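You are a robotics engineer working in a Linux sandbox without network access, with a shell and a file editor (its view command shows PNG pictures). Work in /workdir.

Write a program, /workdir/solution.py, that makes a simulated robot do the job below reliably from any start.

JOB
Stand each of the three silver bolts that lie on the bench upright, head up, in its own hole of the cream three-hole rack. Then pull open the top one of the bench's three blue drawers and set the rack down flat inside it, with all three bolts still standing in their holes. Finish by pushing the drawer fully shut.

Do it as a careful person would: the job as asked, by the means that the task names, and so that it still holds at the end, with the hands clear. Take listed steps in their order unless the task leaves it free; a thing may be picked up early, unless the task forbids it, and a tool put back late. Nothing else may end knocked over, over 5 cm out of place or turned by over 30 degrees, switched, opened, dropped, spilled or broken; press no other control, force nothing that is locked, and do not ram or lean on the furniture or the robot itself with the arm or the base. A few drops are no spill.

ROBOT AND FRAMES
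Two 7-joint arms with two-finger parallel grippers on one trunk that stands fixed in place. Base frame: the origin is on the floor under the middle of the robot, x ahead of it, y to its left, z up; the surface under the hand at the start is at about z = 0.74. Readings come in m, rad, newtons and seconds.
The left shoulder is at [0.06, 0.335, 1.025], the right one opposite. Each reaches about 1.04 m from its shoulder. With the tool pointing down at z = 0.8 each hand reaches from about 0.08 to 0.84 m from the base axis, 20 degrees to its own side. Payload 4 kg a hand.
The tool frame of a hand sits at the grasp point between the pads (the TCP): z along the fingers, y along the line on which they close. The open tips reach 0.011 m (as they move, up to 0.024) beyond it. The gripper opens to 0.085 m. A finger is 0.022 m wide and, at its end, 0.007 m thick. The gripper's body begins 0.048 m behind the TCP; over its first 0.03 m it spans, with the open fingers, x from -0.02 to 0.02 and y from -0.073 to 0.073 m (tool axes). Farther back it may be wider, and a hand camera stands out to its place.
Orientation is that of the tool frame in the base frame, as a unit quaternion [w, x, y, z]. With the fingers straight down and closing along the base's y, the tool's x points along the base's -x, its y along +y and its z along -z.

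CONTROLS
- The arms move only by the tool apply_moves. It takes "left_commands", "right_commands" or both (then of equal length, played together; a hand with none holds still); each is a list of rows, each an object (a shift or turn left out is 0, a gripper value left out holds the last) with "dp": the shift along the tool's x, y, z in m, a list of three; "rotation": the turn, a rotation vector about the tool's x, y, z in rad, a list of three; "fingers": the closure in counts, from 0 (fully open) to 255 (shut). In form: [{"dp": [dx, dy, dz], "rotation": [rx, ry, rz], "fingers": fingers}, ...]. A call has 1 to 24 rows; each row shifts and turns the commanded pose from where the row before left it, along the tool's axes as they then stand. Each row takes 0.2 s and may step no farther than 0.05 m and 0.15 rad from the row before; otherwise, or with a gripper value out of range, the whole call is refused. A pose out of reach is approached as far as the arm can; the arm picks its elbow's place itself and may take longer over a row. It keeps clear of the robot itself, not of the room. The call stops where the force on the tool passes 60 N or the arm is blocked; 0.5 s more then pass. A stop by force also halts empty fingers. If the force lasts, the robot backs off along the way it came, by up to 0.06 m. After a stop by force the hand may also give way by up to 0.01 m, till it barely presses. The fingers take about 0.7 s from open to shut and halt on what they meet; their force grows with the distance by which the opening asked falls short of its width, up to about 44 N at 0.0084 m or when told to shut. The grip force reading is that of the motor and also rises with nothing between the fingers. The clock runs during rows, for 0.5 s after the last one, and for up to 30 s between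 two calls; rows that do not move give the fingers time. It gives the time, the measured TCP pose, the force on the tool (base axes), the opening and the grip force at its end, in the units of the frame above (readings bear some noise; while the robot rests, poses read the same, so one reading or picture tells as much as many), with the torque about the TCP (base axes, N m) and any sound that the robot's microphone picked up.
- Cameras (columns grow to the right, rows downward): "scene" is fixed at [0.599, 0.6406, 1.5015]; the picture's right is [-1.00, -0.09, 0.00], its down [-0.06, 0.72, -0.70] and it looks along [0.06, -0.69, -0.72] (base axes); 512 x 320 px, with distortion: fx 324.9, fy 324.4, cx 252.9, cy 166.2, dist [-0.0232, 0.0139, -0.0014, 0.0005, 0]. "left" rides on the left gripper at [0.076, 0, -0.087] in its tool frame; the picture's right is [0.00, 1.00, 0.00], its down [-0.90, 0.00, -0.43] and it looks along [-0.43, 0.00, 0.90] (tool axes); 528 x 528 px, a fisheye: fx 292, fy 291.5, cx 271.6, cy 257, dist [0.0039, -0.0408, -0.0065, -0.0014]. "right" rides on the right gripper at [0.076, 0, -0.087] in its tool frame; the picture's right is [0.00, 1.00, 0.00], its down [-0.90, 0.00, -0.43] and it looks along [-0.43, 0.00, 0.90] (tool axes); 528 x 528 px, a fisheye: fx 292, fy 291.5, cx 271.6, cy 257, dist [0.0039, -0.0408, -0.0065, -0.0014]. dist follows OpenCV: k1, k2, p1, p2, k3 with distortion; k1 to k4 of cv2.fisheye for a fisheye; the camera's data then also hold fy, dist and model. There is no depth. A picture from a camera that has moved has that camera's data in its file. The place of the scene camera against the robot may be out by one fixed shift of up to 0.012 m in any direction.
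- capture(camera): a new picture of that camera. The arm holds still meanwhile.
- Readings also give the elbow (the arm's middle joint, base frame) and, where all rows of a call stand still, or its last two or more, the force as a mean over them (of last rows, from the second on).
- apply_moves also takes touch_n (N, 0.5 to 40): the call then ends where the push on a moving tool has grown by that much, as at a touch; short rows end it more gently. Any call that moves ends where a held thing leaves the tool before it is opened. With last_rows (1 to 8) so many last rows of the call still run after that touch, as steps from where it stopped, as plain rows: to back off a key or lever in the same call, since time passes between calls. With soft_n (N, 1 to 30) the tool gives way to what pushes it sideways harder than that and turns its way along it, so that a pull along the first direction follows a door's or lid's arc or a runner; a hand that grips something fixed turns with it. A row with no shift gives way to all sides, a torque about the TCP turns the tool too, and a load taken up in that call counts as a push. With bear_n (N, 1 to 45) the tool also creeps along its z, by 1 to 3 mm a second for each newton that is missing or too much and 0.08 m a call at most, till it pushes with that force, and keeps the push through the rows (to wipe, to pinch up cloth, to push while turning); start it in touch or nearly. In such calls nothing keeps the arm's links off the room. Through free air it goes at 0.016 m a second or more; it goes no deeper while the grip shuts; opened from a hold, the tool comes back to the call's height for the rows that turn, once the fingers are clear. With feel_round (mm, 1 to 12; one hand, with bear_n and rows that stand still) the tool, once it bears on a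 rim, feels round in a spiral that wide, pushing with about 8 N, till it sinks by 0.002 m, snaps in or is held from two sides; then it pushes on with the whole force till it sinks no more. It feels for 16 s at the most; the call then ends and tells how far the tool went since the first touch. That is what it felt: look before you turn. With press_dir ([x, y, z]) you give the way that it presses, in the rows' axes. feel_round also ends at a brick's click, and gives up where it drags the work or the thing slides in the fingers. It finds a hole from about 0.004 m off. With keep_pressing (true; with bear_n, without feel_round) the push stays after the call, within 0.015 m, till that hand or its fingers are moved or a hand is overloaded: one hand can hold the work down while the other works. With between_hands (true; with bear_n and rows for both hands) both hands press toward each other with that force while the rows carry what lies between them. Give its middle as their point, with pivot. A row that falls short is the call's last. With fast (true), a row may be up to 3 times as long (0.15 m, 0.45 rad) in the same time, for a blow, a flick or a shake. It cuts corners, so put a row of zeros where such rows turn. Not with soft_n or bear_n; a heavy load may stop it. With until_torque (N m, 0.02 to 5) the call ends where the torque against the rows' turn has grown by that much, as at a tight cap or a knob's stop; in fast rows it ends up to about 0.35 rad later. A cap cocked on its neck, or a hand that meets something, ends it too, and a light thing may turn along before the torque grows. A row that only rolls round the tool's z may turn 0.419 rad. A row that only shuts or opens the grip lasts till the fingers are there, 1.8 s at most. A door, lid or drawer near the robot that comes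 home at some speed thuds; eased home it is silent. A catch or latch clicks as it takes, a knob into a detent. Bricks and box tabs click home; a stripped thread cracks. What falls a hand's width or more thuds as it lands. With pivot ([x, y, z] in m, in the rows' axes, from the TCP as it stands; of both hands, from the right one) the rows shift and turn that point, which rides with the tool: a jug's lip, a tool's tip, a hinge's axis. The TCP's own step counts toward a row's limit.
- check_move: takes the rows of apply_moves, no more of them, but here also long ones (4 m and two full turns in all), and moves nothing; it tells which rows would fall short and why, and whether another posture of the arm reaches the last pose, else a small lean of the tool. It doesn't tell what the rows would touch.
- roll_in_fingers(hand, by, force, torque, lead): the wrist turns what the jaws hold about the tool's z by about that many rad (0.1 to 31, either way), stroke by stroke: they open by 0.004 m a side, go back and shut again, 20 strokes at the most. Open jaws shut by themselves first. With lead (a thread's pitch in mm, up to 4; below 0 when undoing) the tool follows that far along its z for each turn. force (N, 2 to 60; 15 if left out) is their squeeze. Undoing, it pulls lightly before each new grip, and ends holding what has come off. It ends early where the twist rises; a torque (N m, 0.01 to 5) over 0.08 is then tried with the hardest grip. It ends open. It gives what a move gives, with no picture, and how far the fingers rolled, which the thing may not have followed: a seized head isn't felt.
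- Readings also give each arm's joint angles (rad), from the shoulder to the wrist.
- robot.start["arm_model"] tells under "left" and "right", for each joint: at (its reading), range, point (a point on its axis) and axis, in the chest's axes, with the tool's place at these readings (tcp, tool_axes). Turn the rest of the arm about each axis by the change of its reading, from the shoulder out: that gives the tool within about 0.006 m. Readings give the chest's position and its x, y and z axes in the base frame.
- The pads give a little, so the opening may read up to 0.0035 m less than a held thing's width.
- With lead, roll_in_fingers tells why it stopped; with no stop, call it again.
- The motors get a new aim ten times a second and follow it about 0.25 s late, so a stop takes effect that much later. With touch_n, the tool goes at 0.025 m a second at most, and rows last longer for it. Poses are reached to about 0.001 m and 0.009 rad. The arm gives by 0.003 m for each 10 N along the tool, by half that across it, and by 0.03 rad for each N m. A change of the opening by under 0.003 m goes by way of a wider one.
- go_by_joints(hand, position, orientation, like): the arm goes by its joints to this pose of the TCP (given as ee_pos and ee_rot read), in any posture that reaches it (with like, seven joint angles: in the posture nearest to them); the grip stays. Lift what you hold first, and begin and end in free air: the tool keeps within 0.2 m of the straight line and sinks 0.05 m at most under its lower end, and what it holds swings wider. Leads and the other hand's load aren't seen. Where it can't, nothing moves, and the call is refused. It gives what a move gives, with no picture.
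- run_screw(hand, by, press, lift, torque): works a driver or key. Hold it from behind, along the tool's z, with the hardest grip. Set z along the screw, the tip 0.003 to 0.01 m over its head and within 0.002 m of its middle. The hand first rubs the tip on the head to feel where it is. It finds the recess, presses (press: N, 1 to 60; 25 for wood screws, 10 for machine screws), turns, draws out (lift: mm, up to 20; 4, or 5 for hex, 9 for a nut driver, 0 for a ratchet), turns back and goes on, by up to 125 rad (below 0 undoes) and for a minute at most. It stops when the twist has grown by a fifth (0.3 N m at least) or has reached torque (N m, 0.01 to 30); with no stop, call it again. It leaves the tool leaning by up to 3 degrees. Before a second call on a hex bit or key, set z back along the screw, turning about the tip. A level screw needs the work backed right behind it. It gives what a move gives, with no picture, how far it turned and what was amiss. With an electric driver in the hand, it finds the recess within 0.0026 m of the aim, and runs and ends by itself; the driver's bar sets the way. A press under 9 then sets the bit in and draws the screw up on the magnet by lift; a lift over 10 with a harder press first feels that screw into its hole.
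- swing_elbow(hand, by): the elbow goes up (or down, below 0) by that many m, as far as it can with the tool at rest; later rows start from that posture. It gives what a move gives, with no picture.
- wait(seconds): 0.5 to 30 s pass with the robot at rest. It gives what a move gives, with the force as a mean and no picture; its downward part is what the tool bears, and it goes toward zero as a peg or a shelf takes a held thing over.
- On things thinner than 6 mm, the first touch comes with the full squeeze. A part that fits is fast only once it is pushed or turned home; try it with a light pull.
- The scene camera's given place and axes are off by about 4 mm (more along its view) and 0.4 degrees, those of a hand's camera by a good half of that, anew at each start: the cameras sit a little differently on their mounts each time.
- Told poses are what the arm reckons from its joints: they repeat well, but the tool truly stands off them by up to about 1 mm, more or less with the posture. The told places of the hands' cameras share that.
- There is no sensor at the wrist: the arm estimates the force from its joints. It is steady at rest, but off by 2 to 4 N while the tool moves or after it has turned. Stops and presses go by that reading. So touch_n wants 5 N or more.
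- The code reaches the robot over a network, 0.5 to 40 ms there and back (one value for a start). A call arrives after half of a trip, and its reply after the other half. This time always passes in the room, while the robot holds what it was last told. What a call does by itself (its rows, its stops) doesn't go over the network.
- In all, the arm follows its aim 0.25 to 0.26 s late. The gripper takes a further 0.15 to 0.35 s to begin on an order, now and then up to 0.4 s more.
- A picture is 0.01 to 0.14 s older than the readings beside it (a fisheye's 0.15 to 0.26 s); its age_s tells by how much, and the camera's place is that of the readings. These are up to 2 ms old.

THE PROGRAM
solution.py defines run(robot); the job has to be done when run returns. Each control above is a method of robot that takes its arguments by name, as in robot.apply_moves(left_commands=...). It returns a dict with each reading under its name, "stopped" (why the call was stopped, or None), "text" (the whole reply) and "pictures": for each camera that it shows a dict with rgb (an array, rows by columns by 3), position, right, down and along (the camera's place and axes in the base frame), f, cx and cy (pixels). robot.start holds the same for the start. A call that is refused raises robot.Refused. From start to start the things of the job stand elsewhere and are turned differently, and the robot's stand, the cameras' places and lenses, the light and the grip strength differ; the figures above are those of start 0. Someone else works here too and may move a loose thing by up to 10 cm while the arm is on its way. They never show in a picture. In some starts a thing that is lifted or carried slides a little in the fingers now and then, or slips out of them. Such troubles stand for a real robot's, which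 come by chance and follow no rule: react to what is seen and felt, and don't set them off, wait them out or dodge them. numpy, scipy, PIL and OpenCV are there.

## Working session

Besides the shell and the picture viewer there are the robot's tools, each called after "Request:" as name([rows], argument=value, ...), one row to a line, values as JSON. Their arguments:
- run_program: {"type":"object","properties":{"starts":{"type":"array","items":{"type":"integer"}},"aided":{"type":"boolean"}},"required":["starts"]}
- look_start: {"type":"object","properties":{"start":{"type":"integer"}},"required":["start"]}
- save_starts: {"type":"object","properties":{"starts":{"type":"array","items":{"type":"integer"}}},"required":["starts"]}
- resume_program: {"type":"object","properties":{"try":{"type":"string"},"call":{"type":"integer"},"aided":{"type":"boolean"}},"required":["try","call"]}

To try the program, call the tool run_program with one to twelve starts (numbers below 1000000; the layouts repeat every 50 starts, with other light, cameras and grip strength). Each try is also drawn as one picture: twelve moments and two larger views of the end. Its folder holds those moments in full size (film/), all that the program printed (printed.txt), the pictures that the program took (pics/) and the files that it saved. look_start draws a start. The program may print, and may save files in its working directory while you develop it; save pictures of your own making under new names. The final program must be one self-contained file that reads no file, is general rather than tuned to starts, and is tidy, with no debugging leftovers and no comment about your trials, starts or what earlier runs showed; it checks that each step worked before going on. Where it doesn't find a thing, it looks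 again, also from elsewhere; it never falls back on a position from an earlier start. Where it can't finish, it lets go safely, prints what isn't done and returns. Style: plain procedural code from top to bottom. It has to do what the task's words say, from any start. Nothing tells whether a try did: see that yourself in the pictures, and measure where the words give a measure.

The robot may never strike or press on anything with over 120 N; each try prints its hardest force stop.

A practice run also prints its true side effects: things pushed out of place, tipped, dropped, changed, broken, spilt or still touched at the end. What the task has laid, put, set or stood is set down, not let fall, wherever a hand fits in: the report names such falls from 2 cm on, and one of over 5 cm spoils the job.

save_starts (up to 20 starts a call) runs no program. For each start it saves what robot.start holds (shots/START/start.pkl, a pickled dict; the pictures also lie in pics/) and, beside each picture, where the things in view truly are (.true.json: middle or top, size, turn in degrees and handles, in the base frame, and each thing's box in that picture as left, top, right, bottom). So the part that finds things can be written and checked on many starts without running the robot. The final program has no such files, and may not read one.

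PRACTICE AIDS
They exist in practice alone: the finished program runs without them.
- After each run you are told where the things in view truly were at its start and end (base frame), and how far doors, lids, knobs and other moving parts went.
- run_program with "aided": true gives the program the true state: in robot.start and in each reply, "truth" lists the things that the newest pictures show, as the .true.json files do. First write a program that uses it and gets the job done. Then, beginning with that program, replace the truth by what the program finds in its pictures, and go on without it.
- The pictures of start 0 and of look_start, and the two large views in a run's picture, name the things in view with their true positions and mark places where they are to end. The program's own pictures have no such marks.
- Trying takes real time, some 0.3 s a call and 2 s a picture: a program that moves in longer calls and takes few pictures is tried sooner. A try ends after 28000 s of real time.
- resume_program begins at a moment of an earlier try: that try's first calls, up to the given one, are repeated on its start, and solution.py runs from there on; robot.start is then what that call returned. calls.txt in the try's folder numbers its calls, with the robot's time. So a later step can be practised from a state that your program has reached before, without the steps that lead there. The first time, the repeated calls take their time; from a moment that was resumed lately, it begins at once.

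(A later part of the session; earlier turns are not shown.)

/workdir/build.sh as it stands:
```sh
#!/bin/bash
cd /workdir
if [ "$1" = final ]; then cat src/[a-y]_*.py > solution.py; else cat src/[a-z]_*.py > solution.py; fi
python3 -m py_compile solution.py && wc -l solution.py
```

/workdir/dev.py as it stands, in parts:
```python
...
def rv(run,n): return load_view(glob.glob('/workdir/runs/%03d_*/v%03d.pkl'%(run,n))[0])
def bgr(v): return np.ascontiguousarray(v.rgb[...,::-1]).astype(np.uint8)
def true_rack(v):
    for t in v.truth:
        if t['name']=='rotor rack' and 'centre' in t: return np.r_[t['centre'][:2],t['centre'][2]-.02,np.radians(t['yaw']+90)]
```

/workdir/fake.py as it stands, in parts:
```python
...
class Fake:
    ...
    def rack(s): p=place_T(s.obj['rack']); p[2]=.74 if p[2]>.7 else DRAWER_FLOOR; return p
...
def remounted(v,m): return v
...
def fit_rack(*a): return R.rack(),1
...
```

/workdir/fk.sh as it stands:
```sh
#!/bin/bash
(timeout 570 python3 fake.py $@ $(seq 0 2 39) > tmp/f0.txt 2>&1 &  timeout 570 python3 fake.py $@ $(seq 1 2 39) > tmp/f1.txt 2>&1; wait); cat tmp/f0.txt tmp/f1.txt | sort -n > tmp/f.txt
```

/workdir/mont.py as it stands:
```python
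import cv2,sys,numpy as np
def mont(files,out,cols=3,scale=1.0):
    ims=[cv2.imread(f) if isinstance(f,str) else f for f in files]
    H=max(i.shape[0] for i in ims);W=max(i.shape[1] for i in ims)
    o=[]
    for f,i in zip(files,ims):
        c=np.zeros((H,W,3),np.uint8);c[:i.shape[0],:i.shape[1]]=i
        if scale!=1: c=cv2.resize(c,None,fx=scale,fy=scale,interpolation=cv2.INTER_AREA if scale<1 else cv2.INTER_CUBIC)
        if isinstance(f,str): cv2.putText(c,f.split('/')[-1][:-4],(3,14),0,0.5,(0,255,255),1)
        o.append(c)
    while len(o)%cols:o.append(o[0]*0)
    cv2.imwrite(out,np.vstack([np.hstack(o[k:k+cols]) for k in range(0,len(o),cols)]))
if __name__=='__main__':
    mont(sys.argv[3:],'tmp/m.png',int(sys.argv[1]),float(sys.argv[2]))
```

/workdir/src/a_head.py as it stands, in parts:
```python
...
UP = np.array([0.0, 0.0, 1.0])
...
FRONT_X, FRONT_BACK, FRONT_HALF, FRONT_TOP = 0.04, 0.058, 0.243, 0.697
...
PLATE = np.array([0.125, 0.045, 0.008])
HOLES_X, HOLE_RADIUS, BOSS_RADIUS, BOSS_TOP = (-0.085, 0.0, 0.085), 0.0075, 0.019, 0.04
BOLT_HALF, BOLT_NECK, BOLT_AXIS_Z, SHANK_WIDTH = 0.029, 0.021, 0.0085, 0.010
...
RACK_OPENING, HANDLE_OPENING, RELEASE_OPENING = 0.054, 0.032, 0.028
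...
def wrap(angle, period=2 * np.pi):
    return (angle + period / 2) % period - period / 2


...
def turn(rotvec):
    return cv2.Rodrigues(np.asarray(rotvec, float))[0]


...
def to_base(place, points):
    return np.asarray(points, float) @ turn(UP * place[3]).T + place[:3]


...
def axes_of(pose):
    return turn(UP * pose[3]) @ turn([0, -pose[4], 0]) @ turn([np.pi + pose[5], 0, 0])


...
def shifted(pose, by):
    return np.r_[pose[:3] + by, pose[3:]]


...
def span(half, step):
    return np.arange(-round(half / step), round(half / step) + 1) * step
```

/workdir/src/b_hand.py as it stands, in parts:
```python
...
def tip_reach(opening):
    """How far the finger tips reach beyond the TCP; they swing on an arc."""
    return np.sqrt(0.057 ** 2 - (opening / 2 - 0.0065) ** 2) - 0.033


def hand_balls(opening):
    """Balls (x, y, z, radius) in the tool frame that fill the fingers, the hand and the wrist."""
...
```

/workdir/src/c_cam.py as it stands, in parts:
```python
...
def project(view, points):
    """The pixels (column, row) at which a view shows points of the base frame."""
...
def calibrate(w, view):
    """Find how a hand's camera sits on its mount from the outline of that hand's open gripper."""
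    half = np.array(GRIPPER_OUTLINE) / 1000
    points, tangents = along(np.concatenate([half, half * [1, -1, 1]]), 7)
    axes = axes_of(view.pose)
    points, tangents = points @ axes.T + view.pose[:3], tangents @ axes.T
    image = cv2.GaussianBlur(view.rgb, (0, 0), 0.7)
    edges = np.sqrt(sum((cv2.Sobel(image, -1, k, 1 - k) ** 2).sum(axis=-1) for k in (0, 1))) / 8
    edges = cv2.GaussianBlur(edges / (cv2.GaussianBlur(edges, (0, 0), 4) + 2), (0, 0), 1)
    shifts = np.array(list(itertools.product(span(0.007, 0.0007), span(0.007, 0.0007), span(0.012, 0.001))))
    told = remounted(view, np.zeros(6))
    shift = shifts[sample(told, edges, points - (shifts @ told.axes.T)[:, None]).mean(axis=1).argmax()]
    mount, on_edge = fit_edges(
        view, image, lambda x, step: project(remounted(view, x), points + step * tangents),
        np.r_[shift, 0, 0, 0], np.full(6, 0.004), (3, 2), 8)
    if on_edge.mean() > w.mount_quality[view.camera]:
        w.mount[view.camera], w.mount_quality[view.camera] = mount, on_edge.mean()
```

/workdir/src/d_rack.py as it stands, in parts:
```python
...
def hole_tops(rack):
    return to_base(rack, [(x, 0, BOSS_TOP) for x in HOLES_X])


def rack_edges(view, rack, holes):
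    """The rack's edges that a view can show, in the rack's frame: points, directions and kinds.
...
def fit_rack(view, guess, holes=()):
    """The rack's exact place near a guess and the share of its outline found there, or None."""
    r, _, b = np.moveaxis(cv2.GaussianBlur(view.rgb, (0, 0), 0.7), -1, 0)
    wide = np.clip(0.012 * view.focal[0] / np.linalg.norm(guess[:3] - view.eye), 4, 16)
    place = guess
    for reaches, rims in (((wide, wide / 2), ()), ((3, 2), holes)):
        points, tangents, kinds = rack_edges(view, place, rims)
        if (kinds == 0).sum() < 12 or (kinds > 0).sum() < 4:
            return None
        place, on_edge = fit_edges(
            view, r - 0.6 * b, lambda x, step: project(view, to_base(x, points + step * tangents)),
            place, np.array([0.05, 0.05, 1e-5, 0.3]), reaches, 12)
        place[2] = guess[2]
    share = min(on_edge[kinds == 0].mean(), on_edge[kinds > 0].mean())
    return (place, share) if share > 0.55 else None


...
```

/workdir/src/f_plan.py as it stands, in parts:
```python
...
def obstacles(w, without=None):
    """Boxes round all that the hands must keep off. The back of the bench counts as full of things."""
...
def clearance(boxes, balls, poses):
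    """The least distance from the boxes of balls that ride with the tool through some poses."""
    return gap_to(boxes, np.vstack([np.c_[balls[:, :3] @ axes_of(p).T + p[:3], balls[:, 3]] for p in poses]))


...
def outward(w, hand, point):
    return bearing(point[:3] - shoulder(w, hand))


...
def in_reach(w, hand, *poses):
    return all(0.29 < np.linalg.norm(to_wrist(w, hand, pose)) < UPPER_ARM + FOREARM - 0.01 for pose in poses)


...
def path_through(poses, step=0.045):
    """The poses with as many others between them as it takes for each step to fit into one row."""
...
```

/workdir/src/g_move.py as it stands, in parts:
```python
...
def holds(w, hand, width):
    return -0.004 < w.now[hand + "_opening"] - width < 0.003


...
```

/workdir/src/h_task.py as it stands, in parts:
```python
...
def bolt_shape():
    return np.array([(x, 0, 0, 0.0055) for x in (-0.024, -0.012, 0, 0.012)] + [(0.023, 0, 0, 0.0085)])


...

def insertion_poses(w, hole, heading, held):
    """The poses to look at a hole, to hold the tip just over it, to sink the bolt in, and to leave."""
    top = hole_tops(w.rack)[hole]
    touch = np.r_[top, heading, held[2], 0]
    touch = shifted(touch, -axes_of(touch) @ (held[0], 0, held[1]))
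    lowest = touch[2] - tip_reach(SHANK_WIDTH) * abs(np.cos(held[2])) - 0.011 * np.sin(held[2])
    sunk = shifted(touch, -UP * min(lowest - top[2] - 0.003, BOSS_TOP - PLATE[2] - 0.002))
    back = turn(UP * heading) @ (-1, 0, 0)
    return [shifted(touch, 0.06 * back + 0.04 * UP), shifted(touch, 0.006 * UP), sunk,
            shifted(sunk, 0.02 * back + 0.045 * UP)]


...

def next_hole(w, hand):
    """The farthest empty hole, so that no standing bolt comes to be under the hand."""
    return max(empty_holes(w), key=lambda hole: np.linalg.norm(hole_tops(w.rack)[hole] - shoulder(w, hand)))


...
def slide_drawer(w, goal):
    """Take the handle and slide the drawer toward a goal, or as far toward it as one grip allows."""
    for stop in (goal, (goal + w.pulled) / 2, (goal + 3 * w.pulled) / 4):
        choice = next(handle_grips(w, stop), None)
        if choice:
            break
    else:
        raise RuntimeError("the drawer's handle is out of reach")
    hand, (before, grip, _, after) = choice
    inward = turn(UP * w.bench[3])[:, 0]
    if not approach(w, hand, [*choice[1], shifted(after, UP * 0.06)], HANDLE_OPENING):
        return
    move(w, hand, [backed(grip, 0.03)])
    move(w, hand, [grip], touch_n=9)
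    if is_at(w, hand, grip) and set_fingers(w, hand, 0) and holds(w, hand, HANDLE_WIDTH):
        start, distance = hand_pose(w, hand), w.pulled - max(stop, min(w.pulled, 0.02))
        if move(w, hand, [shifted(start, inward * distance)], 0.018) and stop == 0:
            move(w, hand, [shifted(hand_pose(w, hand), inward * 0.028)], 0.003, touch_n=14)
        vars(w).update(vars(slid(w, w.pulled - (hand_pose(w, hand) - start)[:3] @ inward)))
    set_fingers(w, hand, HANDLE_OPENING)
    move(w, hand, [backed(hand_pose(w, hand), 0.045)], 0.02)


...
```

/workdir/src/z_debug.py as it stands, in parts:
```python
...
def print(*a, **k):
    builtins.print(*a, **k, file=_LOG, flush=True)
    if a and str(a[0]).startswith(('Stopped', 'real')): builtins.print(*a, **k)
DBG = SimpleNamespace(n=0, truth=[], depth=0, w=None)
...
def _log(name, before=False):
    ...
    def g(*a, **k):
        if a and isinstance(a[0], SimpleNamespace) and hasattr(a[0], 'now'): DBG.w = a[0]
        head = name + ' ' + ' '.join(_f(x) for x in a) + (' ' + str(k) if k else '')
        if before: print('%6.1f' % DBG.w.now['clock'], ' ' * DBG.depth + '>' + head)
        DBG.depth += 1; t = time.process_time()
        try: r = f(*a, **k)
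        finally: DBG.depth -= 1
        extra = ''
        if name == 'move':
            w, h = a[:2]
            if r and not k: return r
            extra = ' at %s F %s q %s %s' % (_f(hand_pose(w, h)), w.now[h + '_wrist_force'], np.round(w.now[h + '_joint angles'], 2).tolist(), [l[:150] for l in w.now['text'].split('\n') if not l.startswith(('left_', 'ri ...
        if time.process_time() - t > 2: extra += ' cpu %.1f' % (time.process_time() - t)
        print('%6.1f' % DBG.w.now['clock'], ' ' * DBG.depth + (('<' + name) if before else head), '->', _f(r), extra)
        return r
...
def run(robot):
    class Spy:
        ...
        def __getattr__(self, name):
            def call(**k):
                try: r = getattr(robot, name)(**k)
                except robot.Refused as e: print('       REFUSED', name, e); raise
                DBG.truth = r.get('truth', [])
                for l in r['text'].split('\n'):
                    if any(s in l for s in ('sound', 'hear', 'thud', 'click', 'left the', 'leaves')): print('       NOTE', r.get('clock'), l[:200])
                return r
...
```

View /workdir/tmp/m.png

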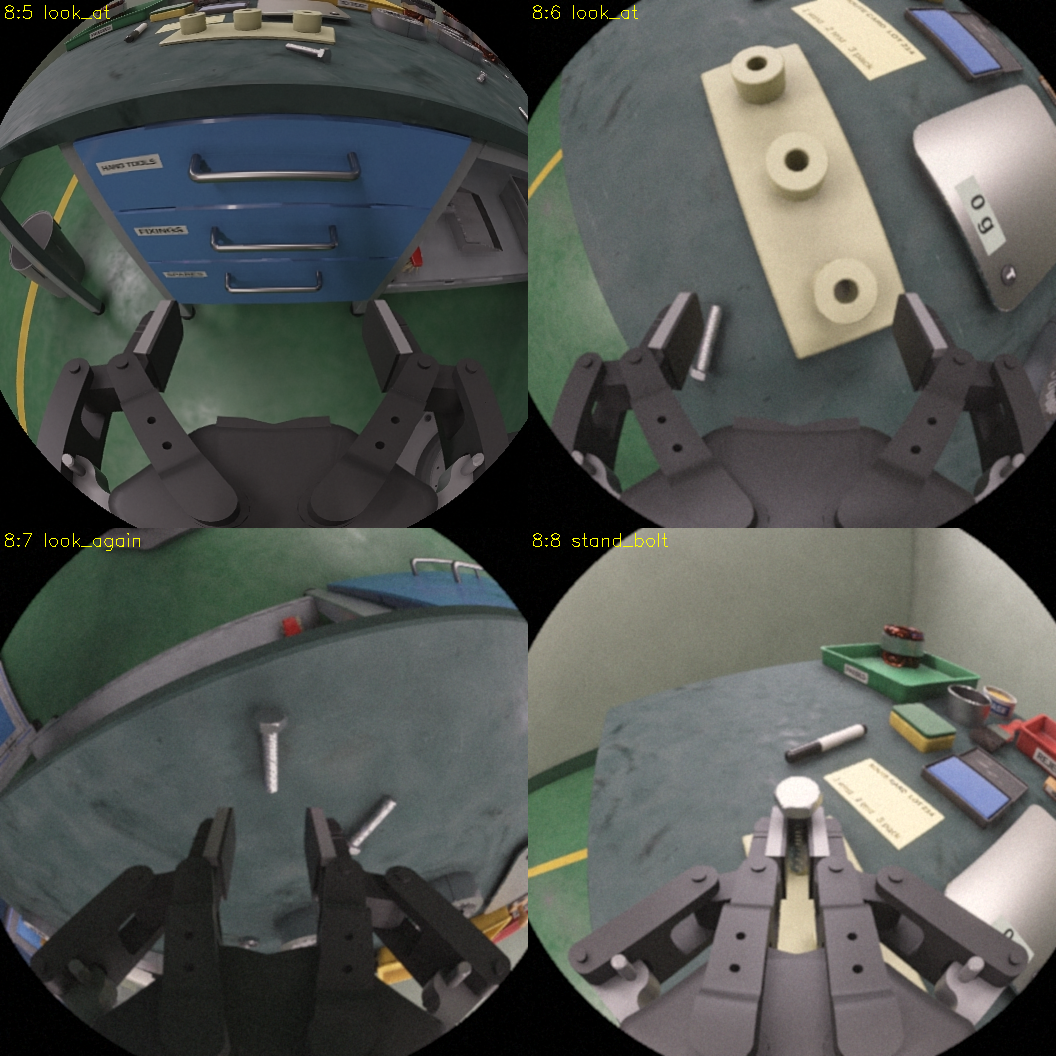

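```bash
cd /workdir && python3 - <<'E'
p='src/h_task.py'; s=open(p).read()
a=s.index('def insertion_poses'); b=s.index('def next_hole')
s=s[:a]+'''def held_balls(held, opening):
    """The hand's balls together with those of the bolt that it holds."""
    lengths, radii = bolt_shape()[:, 0] + BOLT_HALF, bolt_shape()[:, 3]
    bolt = np.c_[held[0] + lengths * np.sin(held[2]), 0 * lengths, held[1] - lengths * np.cos(held[2]), radii]
    return np.vstack([hand_balls(opening), bolt])


def tip_at(point, heading, pitch, held):
    """The pose that brings a held bolt's tip to a point."""
    pose = np.r_[point, heading, pitch, 0]
    return shifted(pose, -axes_of(pose) @ (held[0], 0, held[1]))


def insertion_poses(w, hole, heading, held):
    """The poses to look at a hole, to hold the tip just over it, to sink the bolt in, and to leave."""
    top, back = hole_tops(w.rack)[hole], turn(UP * heading) @ (-1, 0, 0)
    touch = tip_at(top, heading, held[2], held)
    lowest = touch[2] - tip_reach(SHANK_WIDTH) * abs(np.cos(held[2])) - 0.011 * np.sin(held[2])
    sunk = shifted(touch, -UP * min(lowest - top[2] - 0.003, BOSS_TOP - PLATE[2] - 0.002))
    return [tip_at(top + 0.1 * back + 0.03 * UP, heading, 0.8, held), shifted(touch, 0.006 * UP), sunk,
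            shifted(sunk, 0.02 * back + 0.045 * UP)]


def insertions(w, hand, hole, held):
    """The headings from which a hand has reach and room to stand a held bolt in a hole, with the poses."""
    boxes, balls = obstacles(w), hand_balls(RELEASE_OPENING)
    for off in sorted(span(1.4, 0.2), key=abs):
        poses = insertion_poses(w, hole, outward(w, hand, hole_tops(w.rack)[hole]) + off, held)
        if (in_reach(w, hand, *poses) and clearance(boxes, balls, poses) > 0.001
                and clearance(boxes, balls[balls[:, 2] < -0.04], poses) > 0.004
                and clearance(boxes, held_balls(held, SHANK_WIDTH), path_through(poses[:2], 0.01)) > 0.003):
            yield poses


'''+s[b:]
open(p,'w').write(s)
p='src/z_debug.py'; s=open(p).read()
s=s.replace("""            def call(**k):
""","""            def call(**k):
                if DBG.n > 75 and not getattr(DBG, 'cut', 0): DBG.cut = 1; raise RuntimeError('debug cap')
""")
open(p,'w').write(s)
E
./fk.sh; grep -c OK tmp/f.txt; grep -v OK tmp/f.txt; grep -c bring tmp/f.txt; sed -i 's/DBG.n > 75/DBG.n > 45/' src/z_debug.py; ./build.sh
```

```text
40
9
1375 solution.py
```

Request:
run_program(starts=[7], aided=true)

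```text
start 7: the program ran to its end; ended at 207 s after 113 calls; force stops 0; side effects: none; picture: runs/009_start7/film.png
truly, at the start (base frame, m): bolt middle [0.791, -0.067, 0.749], turned -2.0 degrees; first rack hole top [0.995, -0.05, 0.748], turned 125.0 degrees; bolt middle [0.622, -0.332, 0.749], turned 88.0 degrees; second rack hole top [0.925, -0.099, 0.748], turned 125.0 degrees; bolt middle [0.523, -0.308, 0.749], turned -65.0 degrees; third rack hole top [0.855, -0.148, 0.748], turned 125.0 degrees; top bench drawer middle [0.892, -0.114, 0.604], slid to 0.0 (shut 0.0, open 0.42); rotor rack middle [0.925, -0.099, 0.76], turned 125.0 degrees
truly, at the end (base frame, m): top bench drawer middle [0.892, -0.114, 0.604], slid to -0.0 (shut 0.0, open 0.42); ball bearing middle [0.569, -0.626, 0.745], turned -1.0 degrees; end shield middle [0.513, -0.909, 0.755], turned 133.0 degrees; ball bearing middle [0.407, -0.965, 0.745], turned 60.0 degrees; wound stator middle [0.661, -0.803, 0.793], turned -116.0 degrees; ball bearing middle [0.64, -0.633, 0.745], turned 131.0 degrees; tester power switch middle [0.389, -1.075, 0.803], turned to 0.0 degrees (shut 0.0, open 90.0)
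truly, parts that move: top bench drawer slides from 0 (shut) to 420 (open) mm: 0 at the start, 0 to 260.9 on the way, -0 at the end; tester power switch turns from 0 (shut) to 90 (open) degrees: 0 at the start, 0 to 0 on the way, 0 at the end; kitchen scale tare button slides from 0 (shut) to 2 (open) mm: -0 at the start, -0 to -0 on the way, -0 at the end; middle bench drawer slides from 0 (shut) to 420 (open) mm: 0 at the start, 0 to 0 on the way, 0 at the end
real 360 cpu 9
```

```bash
cd /workdir && cat > lg.sh <<'E'
#!/bin/bash
# short log of a run
grep -v -E 'park |set_fingers|survey_bolts|<inspect|see_rack|look_again|<stand_bolt|see_held_bolt|>inspect' runs/$(printf %03d $1)_*/log.txt | sed -E 's/ q \[[^]]*\]//; s/ +/ /g' | cut -c1-${2:-170}
E
chmod +x lg.sh; ./lg.sh 9
```

```text
 0.0 find_rack (v2 v3 v4) (0.6 0 0.74) 1 -> [0.9298 -0.0977 0.74 0.6054] 
 0.0 spot_drawer (v2 v3 v4) [0.9298 -0.0977 0.74 0.6054] -> [0.7396 0.0436 0 -0.8047] 
 DRAWERERR v5 [0.6136 -2.114] 0.6 0.0
 15.8 fit_drawer v5 [0.7396 0.0436 0 -0.8047] True -> [0.741 0.0389 -0 -0.7748] 
Done: find the rack and the drawer
 25.6 find_rack (v6) [0.9298 -0.0977 0.74 0.6054] 0.4 (0 1 2) -> [0.8642 -0.1454 0.74 0.6087] 
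 RACKERR v6 True [-1.8 0.6042] -0.1 0 [0.866, -0.146, 0.76]
 25.6 standing_bolts v6 [0.8642 -0.1454 0.74 0.6087] -> (False False False) 
 25.6 find_bolts v6 -> ([0.791 -0.067 0.7485 3.107] [0.622 -0.332 0.7485 4.678] [0.523 -0.308 0.7485 2.007]) 
 25.6 >stand_bolt right [0.523 -0.308 0.7485 2.007] [0.5188 -0.2989 0.7675 2.007 -0.26 0] 0.032
 32.9 find_bolts v7 [0.523 -0.308 0.7485 2.007] -> ([0.791 -0.067 0.7485 3.107] [0.622 -0.332 0.7485 4.678] [0.523 -0.308 0.7485 2.007]) 
 35.6 move right ([0.5188 -0.2989 0.7675 2.007 -0.26 0]) {'touch_n': 7} -> True at [0.5183 -0.2985 0.7673 2.005 -0.2564 0.0029] F [-1.2, -0.4, 1.2] []
 36.9 take right [0.5188 -0.2989 0.7675 2.007 -0.26 0] 0.01 -> True 
 HELD v8 true [-5.263 -1.171 20.4] 61 178 est [-5.508 20.77] 29.5
 RACKERR v8 True [-2.527 0.6345] -0.1 0 [0.866, -0.146, 0.76]
 47.6 move right ([0.9151 -0.1016 0.7997 0.2607 1.314 0]) 0.005 {'touch_n': 6} -> True at [0.9143 -0.1021 0.8003 0.2605 1.312 -0.0031] F [0.5, -1.3, 0.6] []
 54.5 find_rack (v9) [0.8635 -0.1454 0.74 0.6089] 0.4 (0 1) -> [0.8644 -0.1449 0.74 0.6095] 
 RACKERR v9 True [-1.619 1.1] -0.1 0 [0.866, -0.146, 0.76]
 54.5 standing_bolts v9 [0.8644 -0.1449 0.74 0.6095] -> (False False True) 
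 54.5 find_bolts v9 -> ([0.622 -0.332 0.7485 4.678] [0.791 -0.067 0.7485 3.107]) 
 54.5 >stand_bolt right [0.622 -0.332 0.7485 4.678] [0.6216 -0.342 0.7675 4.678 -0.26 0] 0.032
 61.2 find_bolts v10 [0.622 -0.332 0.7485 4.678] -> ([0.622 -0.332 0.7485 4.678] [0.791 -0.067 0.7485 3.107]) 
 63.9 move right ([0.6216 -0.342 0.7675 4.678 -0.26 0]) {'touch_n': 7} -> True at [0.621 -0.3419 0.7676 -1.605 -0.2596 -0.0002] F [0.1, -0.4, 0.6] []
 65.2 take right [0.6216 -0.342 0.7675 4.678 -0.26 0] 0.01 -> True 
 HELD v11 true [-3.958 -0.9149 21.08] 61 178 est [-4.613 21.3] 29.2
 71.4 find_rack (v11) [0.8644 -0.1449 0.74 0.6095] 0.25 (0 1) -> [0.8629 -0.1454 0.74 0.6094] 
 RACKERR v11 True [-3.084 0.6282] -0.1 0 [0.866, -0.146, 0.76]
 75.7 move right ([0.844 -0.1497 0.7998 0.2261 1.311 0]) 0.005 {'touch_n': 6} -> True at [0.8437 -0.1494 0.799 0.2224 1.307 -0.0036] F [-0.7, 0.4, -0.2] []
 RACKERR v12 True [-1.596 1.272] -0.1 0 [0.866, -0.146, 0.76]
 82.8 standing_bolts v12 [0.8644 -0.1447 0.74 0.6097] -> (False True True) 
 82.8 find_bolts v12 -> ([0.791 -0.067 0.7485 3.107]) 
 82.8 >stand_bolt right [0.791 -0.067 0.7485 3.107] [0.781 -0.0666 0.7675 3.107 -0.26 0] 0.032
 92.3 find_bolts v13 [0.791 -0.067 0.7485 3.107] -> ([0.791 -0.067 0.7485 3.107]) 
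 95.0 move right ([0.781 -0.0666 0.7675 3.107 -0.26 0]) {'touch_n': 7} -> True at [0.7806 -0.0665 0.7672 3.109 -0.2609 -0.0002] F [-0.8, -0.3, 0.1] []
 96.3 take right [0.781 -0.0666 0.7675 3.107 -0.26 0] 0.01 -> True 
 HELD v14 true [-5.341 -0.8362 21.28] 61 178 est [-5.219 20.89] 29.3
 105.9 find_rack (v14) [0.8644 -0.1447 0.74 0.6097] 0.25 (0) -> [0.8637 -0.1447 0.74 0.6105] 
 RACKERR v14 True [-2.336 1.25] -0.0 0 [0.866, -0.146, 0.76]
 110.2 move right ([0.7754 -0.1969 0.7997 0.1837 1.316 0]) 0.005 {'touch_n': 6} -> True at [0.7747 -0.1975 0.7992 0.1849 1.314 -0.0034] F [1.2, -1.5, 0.3] []
 118.0 find_rack (v15) [0.8637 -0.1447 0.74 0.6105] 0.4 () -> [0.8647 -0.1448 0.74 0.6096] 
 RACKERR v15 True [-1.309 1.247] -0.1 0 [0.866, -0.146, 0.76]
 118.0 standing_bolts v15 [0.8647 -0.1448 0.74 0.6096] -> (True True True) 
Done: stand the bolts in the rack
 118.0 >slide_drawer 0.26
 131.2 move left ([0.7377 0.0422 0.6487 0.796 0 -0.9]) {'touch_n': 9} -> True at [0.7371 0.0426 0.6477 0.794 -0.0043 -0.8983] F [-0.5, 1.3, -0.1] []
 139.1 <slide_drawer -> None 
Done: open the top drawer
 139.1 plan_transfer [0.8647 -0.1448 0.74 0.6096] <(68, 4)> _ _ 0.075 -> (right ..5.. [0.6792 0.0995 0.567 0.796] ([0.8602 -0.1458 0.8511 0.2262 0.39 0] ..8.. [0.675 0.09
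 139.1 >move_rack (right ..5.. [0.6792 0.0995 0.567 0.796] ([0.8602 -0.1458 0.8511 0.2262 0.39 0] ..8.. [0.675 0.0976 0.6031 0.4125 0.39 0] [0.675 0.0976 0.6781 0.4125 0.
 RACKERR v16 True [-2.145 0.1872] -0.2 0 [0.866, -0.146, 0.76]
 153.1 move right ([0.8594 -0.1468 0.7761 0.2236 0.39 0]) {'touch_n': 7} -> True at [0.8594 -0.1471 0.7769 0.2246 0.3928 0.0002] F [-1.1, -0.4, 0.5] []
 155.4 take right [0.8594 -0.1468 0.7761 0.2236 0.39 0] 0.038 -> True 
 155.4 >carry right [0.8639 -0.1458 0.74 0.6071] <(68, 4)> [0.6792 0.0995 0.567 0.796] 0.054 0.075
 164.5 move right ([0.6749 0.0975 0.5992 0.4167 0.3843 -0.0055]) 0.004 {'touch_n': 7} -> True at [0.6766 0.0981 0.6029 0.4197 0.3898 -0.0049] F [0.1, 0.8, -1.9] []
 167.7 <carry -> True 
 167.7 <move_rack -> True 
 171.5 find_rack (v17) [0.6792 0.0995 0.567 0.796] 0.4 () -> [0.6812 0.1021 0.567 0.8089] 
 RACKERR v17 True [-0.7602 1.127] 0.3 0 [0.682, 0.101, 0.587]
 171.5 standing_bolts v17 [0.6812 0.1021 0.567 0.8089] -> (True True True) 
Done: set the rack in the drawer
 171.5 >slide_drawer 0
 183.7 move left ([0.5511 0.2249 0.6487 0.796 0 -0.9]) {'touch_n': 9} -> True at [0.551 0.2242 0.6495 0.8021 -0.0021 -0.9002] F [-0.7, -0.2, 0.9] []
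 NOTE 191.0 heard: thud
 191.0 move left ([0.7426 0.0342 0.6497 0.798 0.0057 -0.8977]) 0.003 {'touch_n': 14} -> False at [0.7363 0.0403 0.6496 0.7975 0.003 -0.8994] F [-4.2, -1.9, 0.0] ['heard: 
 193.4 <slide_drawer -> None 
 DRAWERERR v18 [1.096 5.766] -0.1 -0.0
 202.6 fit_drawer v18 [0.7412 0.0387 0 -0.7748] True -> [0.7351 0.0337 -0 -0.7867] 
Done: shut the drawer
real 360 cpu 9
```

View /workdir/runs/009_start7/film.png

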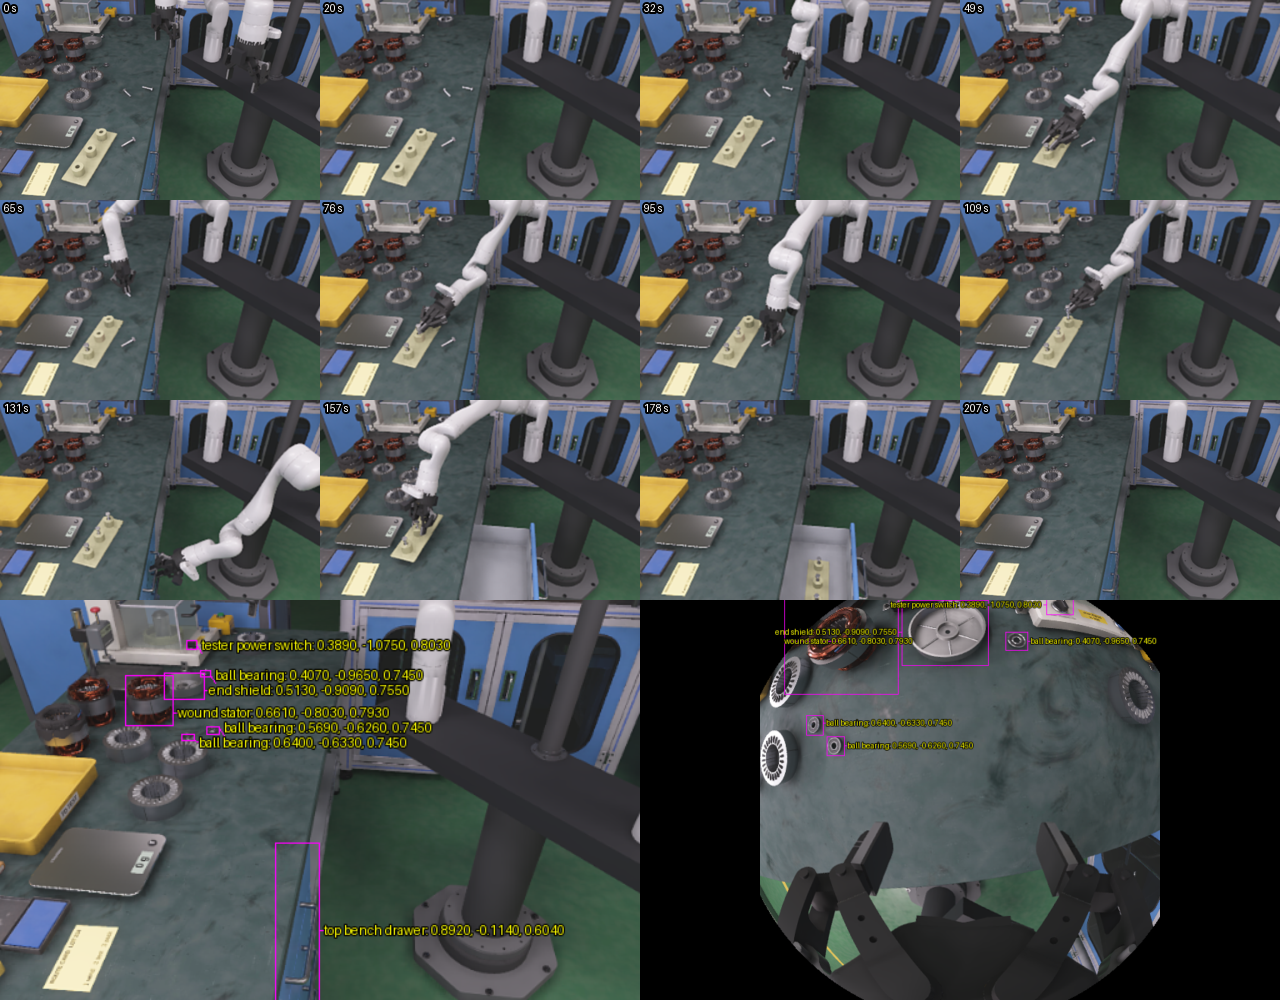

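```bash
cd /workdir && grep -n -i -E "touch" runs/009_start7/calls.txt | tail -3 | cut -c1-300; cat > tmp/t3.py <<'E'
exec(open('/workdir/dev.py').read())
ims=[]
for r,n in [map(int,a.split(':')) for a in sys.argv[1:]]:
    v=rv(r,n); v=remounted(v,v.w.mount[v.camera]); t=true_rack(v); holes=[k for k in range(3) if not v.w.filled[k]]
    t[3]=v.w.rack[3]+wrap(t[3]-v.w.rack[3],np.pi)
    f=fit_rack(v,t,holes); print(n,np.round(v.w.mount[v.camera]*1000,1),f and (np.round((f[0]-t)*1000,1),f[1]))
    S=3; im=cv2.resize(bgr(v),None,fx=S,fy=S,interpolation=cv2.INTER_CUBIC)
    for p,c in ((t,(0,0,255)),(f[0] if f else t,(255,0,0))):
        P=project(v,to_base(p,rack_edges(v,p,holes)[0]))
        for u in P: cv2.circle(im,tuple(np.round((u+.5)*S-.5).astype(int).tolist()),1,c,-1)
    c=((P.min(0)+P.max(0))/2*S).astype(int); c=np.clip(c,350,528*S-350); ims.append(im[c[1]-350:c[1]+350,c[0]-350:c[0]+350])
mont(ims,'tmp/m.png',2,1)
E
python3 tmp/t3.py 9:8 9:11 9:16 9:17
```

```text
8 [ 0.2  3.  -0.3 -4.6  0.6 -0.8] (array([-2.6,  0.6,  0. , -2.2]), np.float64(1.0))
11 [ 0.2  3.  -0.3 -4.6  0.6 -0.8] (array([-3.1,  0.6,  0. , -1.4]), np.float64(0.9130434782608695))
16 [ 0.2  3.  -0.3 -4.6  0.6 -0.8] (array([-2.1,  0.2,  0. , -4. ]), np.float64(1.0))
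17 [ 0.2  3.  -0.3 -4.6  0.6 -0.8] (array([-0.7,  1.1,  0. ,  6.7]), np.float64(0.7058823529411765))
```

View /workdir/tmp/m.png

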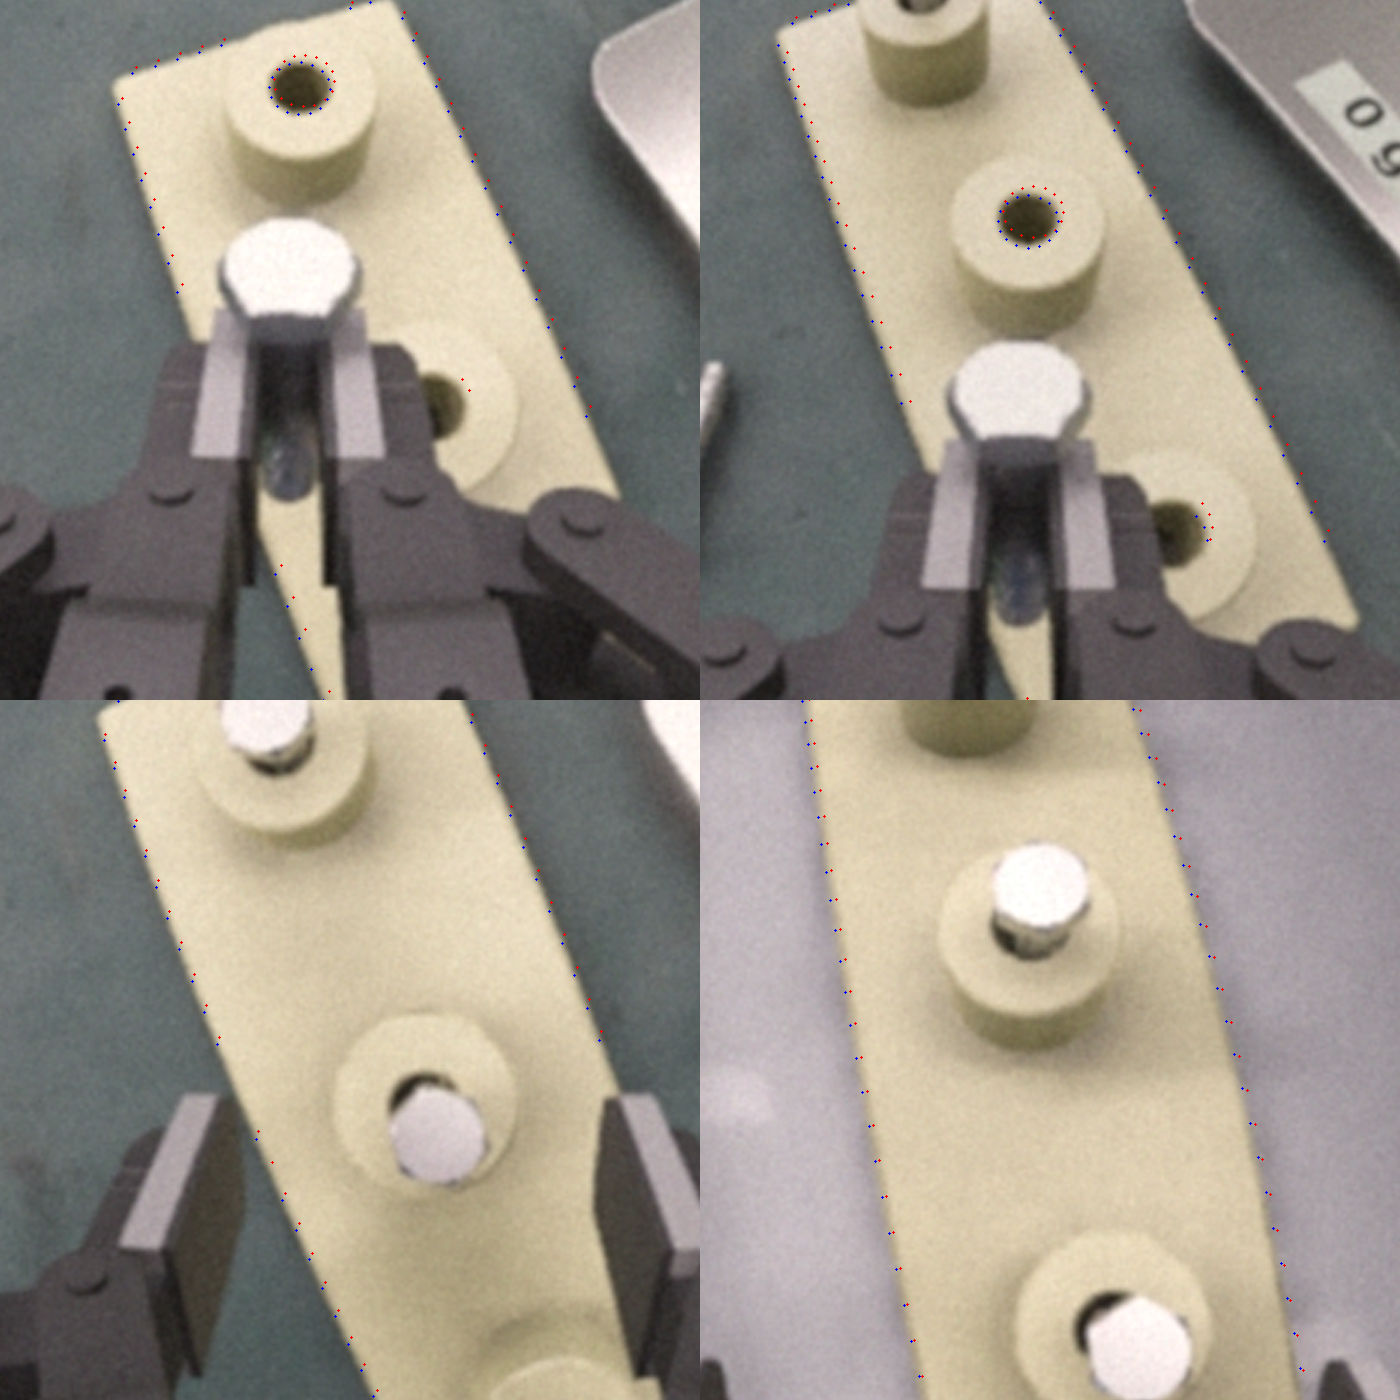

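```bash
cd /workdir && python3 - <<'E'
p='src/d_rack.py'; s=open(p).read()
s=s.replace("""    r, _, b = np.moveaxis(cv2.GaussianBlur(view.rgb, (0, 0), 0.7), -1, 0)
""","""    r, g, b = np.moveaxis(cv2.GaussianBlur(view.rgb, (0, 0), 0.7), -1, 0)
    image = r - 0.6 * b if guess[2] > FRONT_TOP else 0.4 * r + 0.9 * g - 1.2 * b
""").replace("view, r - 0.6 * b, lambda","view, image, lambda")
open(p,'w').write(s)
p='src/h_task.py'; s=open(p).read()
s=s.replace("inward * 0.028)], 0.003,","inward * 0.028)], 0.0015,")
open(p,'w').write(s)
p='src/z_debug.py'; s=open(p).read()
s=s.replace("and 'joints allow' not in l])","and 'joints allow' not in l] + [w.now['stopped']])")
open(p,'w').write(s)
E
./build.sh; tail -12 runs/009_start7/calls.txt | cut -c1-200
```

```text
1376 solution.py
102 182.0 s apply_moves
103 183.7 s apply_moves
104 185.1 s apply_moves
105 188.4 s apply_moves
106 191.0 s apply_moves
107 192.3 s apply_moves
108 193.4 s apply_moves
109 195.1 s apply_moves
110 201.5 s apply_moves
111 202.6 s wait
112 202.6 s capture
113 206.6 s apply_moves
```

Request:
run_program(starts=[28,34,3,11], aided=true)

```text
start 28: the program ran to its end; ended at 416 s after 297 calls; force stops 0; side effects: none; picture: runs/010_start28/film.png
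truly, at the start (base frame, m): bolt middle [0.751, 0.065, 0.749], turned 19.0 degrees; first rack hole top [0.546, 0.305, 0.748], turned -51.0 degrees; bolt middle [0.92, -0.03, 0.749], turned -31.0 degrees; second rack hole top [0.612, 0.358, 0.748], turned -51.0 degrees; bolt middle [0.751, 0.184, 0.749], turned -131.0 degrees; third rack hole top [0.679, 0.411, 0.748], turned -51.0 degrees; top bench drawer middle [0.751, 0.256, 0.604], slid to 0.0 (shut 0.0, open 0.42); rotor rack middle [0.612, 0.358, 0.76], turned -51.0 degrees; marker pen middle [0.668, 0.548, 0.749], turned -127.0 degrees; route card middle [0.749, 0.467, 0.74], turned -42.0 degrees; sponge middle [0.799, 0.629, 0.756]
truly, at the end (base frame, m): bolt middle [0.742, 0.163, 0.748], turned -46.0 degrees; first rack hole top [0.546, 0.305, 0.748], turned -51.0 degrees; bolt middle [0.646, 0.188, 0.749], turned -14.0 degrees; second rack hole top [0.612, 0.358, 0.748], turned -51.0 degrees; bolt middle [0.675, 0.411, 0.777], turned 170.0 degrees; third rack hole top [0.679, 0.411, 0.748], turned -51.0 degrees; top bench drawer middle [0.751, 0.256, 0.604], slid to 0.0 (shut 0.0, open 0.42); rotor rack middle [0.612, 0.358, 0.76], turned -51.0 degrees
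truly, parts that move: top bench drawer slides from 0 (shut) to 420 (open) mm: 0 at the start, 0 to 0 on the way, 0 at the end; kitchen scale tare button slides from 0 (shut) to 2 (open) mm: -0 at the start, -0 to -0 on the way, -0 at the end; middle bench drawer slides from 0 (shut) to 420 (open) mm: 0 at the start, 0 to 0 on the way, 0 at the end
Stopped: debug cap. Not done: stand the bolts in the rack; open the top drawer; set the rack in the drawer; shut the drawer.
real 490 cpu 11

start 34: the program ran to its end; ended at 25 s after 9 calls; force stops 0; side effects: none; picture: runs/010_start34/film.png
truly, at the start (base frame, m): bolt middle [0.807, -0.152, 0.749], turned -41.0 degrees; first rack hole top [0.963, -0.083, 0.748], turned -12.0 degrees; bolt middle [0.755, -0.177, 0.749], turned -99.0 degrees; second rack hole top [0.98, 0.0, 0.748], turned -12.0 degrees; bolt middle [0.625, -0.345, 0.749], turned -177.0 degrees; third rack hole top [0.997, 0.083, 0.748], turned -12.0 degrees; top bench drawer middle [0.928, -0.15, 0.604], slid to 0.0 (shut 0.0, open 0.42); rotor rack middle [0.98, 0.0, 0.76], turned -12.0 degrees
truly, at the end (base frame, m): bolt middle [0.807, -0.152, 0.749], turned -41.0 degrees; first rack hole top [1.016, -0.154, 0.748], turned -13.0 degrees; bolt middle [0.755, -0.177, 0.749], turned -99.0 degrees; second rack hole top [1.035, -0.071, 0.748], turned -13.0 degrees; bolt middle [0.625, -0.345, 0.749], turned -177.0 degrees; third rack hole top [1.053, 0.012, 0.748], turned -13.0 degrees; top bench drawer middle [0.928, -0.15, 0.604], slid to 0.0 (shut 0.0, open 0.42); rotor rack middle [1.035, -0.071, 0.76], turned -13.0 degrees; ball bearing middle [0.605, -0.661, 0.745], turned -1.0 degrees; ball bearing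 middle [0.442, -1.001, 0.745], turned 60.0 degrees; end shield middle [0.548, -0.944, 0.755], turned 133.0 degrees; ball bearing middle [0.675, -0.668, 0.745], turned 131.0 degrees; wound stator middle [0.696, -0.838, 0.793], turned -116.0 degrees; tester power switch middle [0.424, -1.11, 0.803], turned to 0.0 degrees (shut 0.0, open 90.0)
truly, parts that move: top bench drawer slides from 0 (shut) to 420 (open) mm: 0 at the start, 0 to 0 on the way, 0 at the end; kitchen scale tare button slides from 0 (shut) to 2 (open) mm: -0 at the start, -0 to -0 on the way, -0 at the end; tester power switch turns from 0 (shut) to 90 (open) degrees: 0 at the start, 0 to 0 on the way, 0 at the end
Stopped: the rack is out of reach. Not done: stand the bolts in the rack; open the top drawer; set the rack in the drawer; shut the drawer.
real 40 cpu 5

start 3: the program ran to its end; ended at 198 s after 121 calls; force stops 0; side effects: none; picture: runs/010_start3/film.png
truly, at the start (base frame, m): bolt middle [0.687, 0.154, 0.749], turned 114.0 degrees; first rack hole top [0.736, 0.696, 0.748], turned 145.0 degrees; bolt middle [0.648, 0.418, 0.749], turned 98.0 degrees; second rack hole top [0.688, 0.626, 0.748], turned 145.0 degrees; bolt middle [0.574, 0.284, 0.749], turned 157.0 degrees; third rack hole top [0.64, 0.556, 0.748], turned 145.0 degrees; top bench drawer middle [0.712, 0.6, 0.604], slid to 0.0 (shut 0.0, open 0.42); rotor rack middle [0.688, 0.626, 0.76], turned 145.0 degrees
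truly, at the end (base frame, m): top bench drawer middle [0.712, 0.6, 0.604], slid to 0.0 (shut 0.0, open 0.42)
truly, parts that move: top bench drawer slides from 0 (shut) to 420 (open) mm: 0 at the start, 0 to 258.2 on the way, 0 at the end; kitchen scale tare button slides from 0 (shut) to 2 (open) mm: -0 at the start, -0 to -0 on the way, -0 at the end; middle bench drawer slides from 0 (shut) to 420 (open) mm: 0 at the start, 0 to 0 on the way, 0 at the end; bottom bench drawer slides from 0 (shut) to 420 (open) mm: 0 at the start, 0 to 0 on the way, 0 at the end
real 224 cpu 7

start 11: the program ran to its end; ended at 421 s after 319 calls; force stops 0; side effects: none; picture: runs/010_start11/film.png
truly, at the start (base frame, m): bolt middle [0.419, -0.57, 0.749], turned -115.0 degrees; first rack hole top [0.597, -0.655, 0.748], turned -109.0 degrees; bolt middle [0.222, -0.685, 0.749], turned 80.0 degrees; second rack hole top [0.678, -0.682, 0.748], turned -109.0 degrees; bolt middle [0.176, -0.584, 0.749], turned 129.0 degrees; third rack hole top [0.759, -0.709, 0.748], turned -109.0 degrees; top bench drawer middle [0.55, -0.712, 0.604], slid to 0.0 (shut 0.0, open 0.42); rotor rack middle [0.678, -0.682, 0.76], turned -109.0 degrees; kitchen scale tare button middle [0.435, -0.834, 0.759], slid to -0.0 (shut 0.0, open 0.002); bare stator core middle [0.288, -0.878, 0.76], turned -102.0 degrees; kitchen scale middle [0.49, -0.92, 0.749], turned 180.0 degrees
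truly, at the end (base frame, m): bolt middle [0.541, -0.623, 0.753], turned 145.0 degrees; first rack hole top [0.598, -0.655, 0.748], turned -109.0 degrees; bolt middle [0.677, -0.68, 0.777], turned 118.0 degrees; second rack hole top [0.678, -0.682, 0.748], turned -109.0 degrees; bolt middle [0.757, -0.705, 0.777], turned 103.0 degrees; third rack hole top [0.759, -0.709, 0.748], turned -109.0 degrees; top bench drawer middle [0.55, -0.712, 0.604], slid to 0.0 (shut 0.0, open 0.42); rotor rack middle [0.678, -0.682, 0.76], turned -109.0 degrees; kitchen scale tare button middle [0.435, -0.834, 0.759], slid to -0.0 (shut 0.0, open 0.002); bare stator core middle [0.288, -0.878, 0.76], turned -102.0 degrees; bare stator core middle [0.128, -0.868, 0.76], turned 171.0 degrees; kitchen scale middle [0.49, -0.92, 0.749], turned 180.0 degrees
truly, parts that move: top bench drawer slides from 0 (shut) to 420 (open) mm: 0 at the start, 0 to 0 on the way, 0 at the end; kitchen scale tare button slides from 0 (shut) to 2 (open) mm: -0 at the start, -0 to -0 on the way, -0 at the end; middle bench drawer slides from 0 (shut) to 420 (open) mm: 0 at the start, 0 to 0 on the way, 0 at the end
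Stopped: debug cap. Not done: stand the bolts in the rack; open the top drawer; set the rack in the drawer; shut the drawer.
real 508 cpu 10
```

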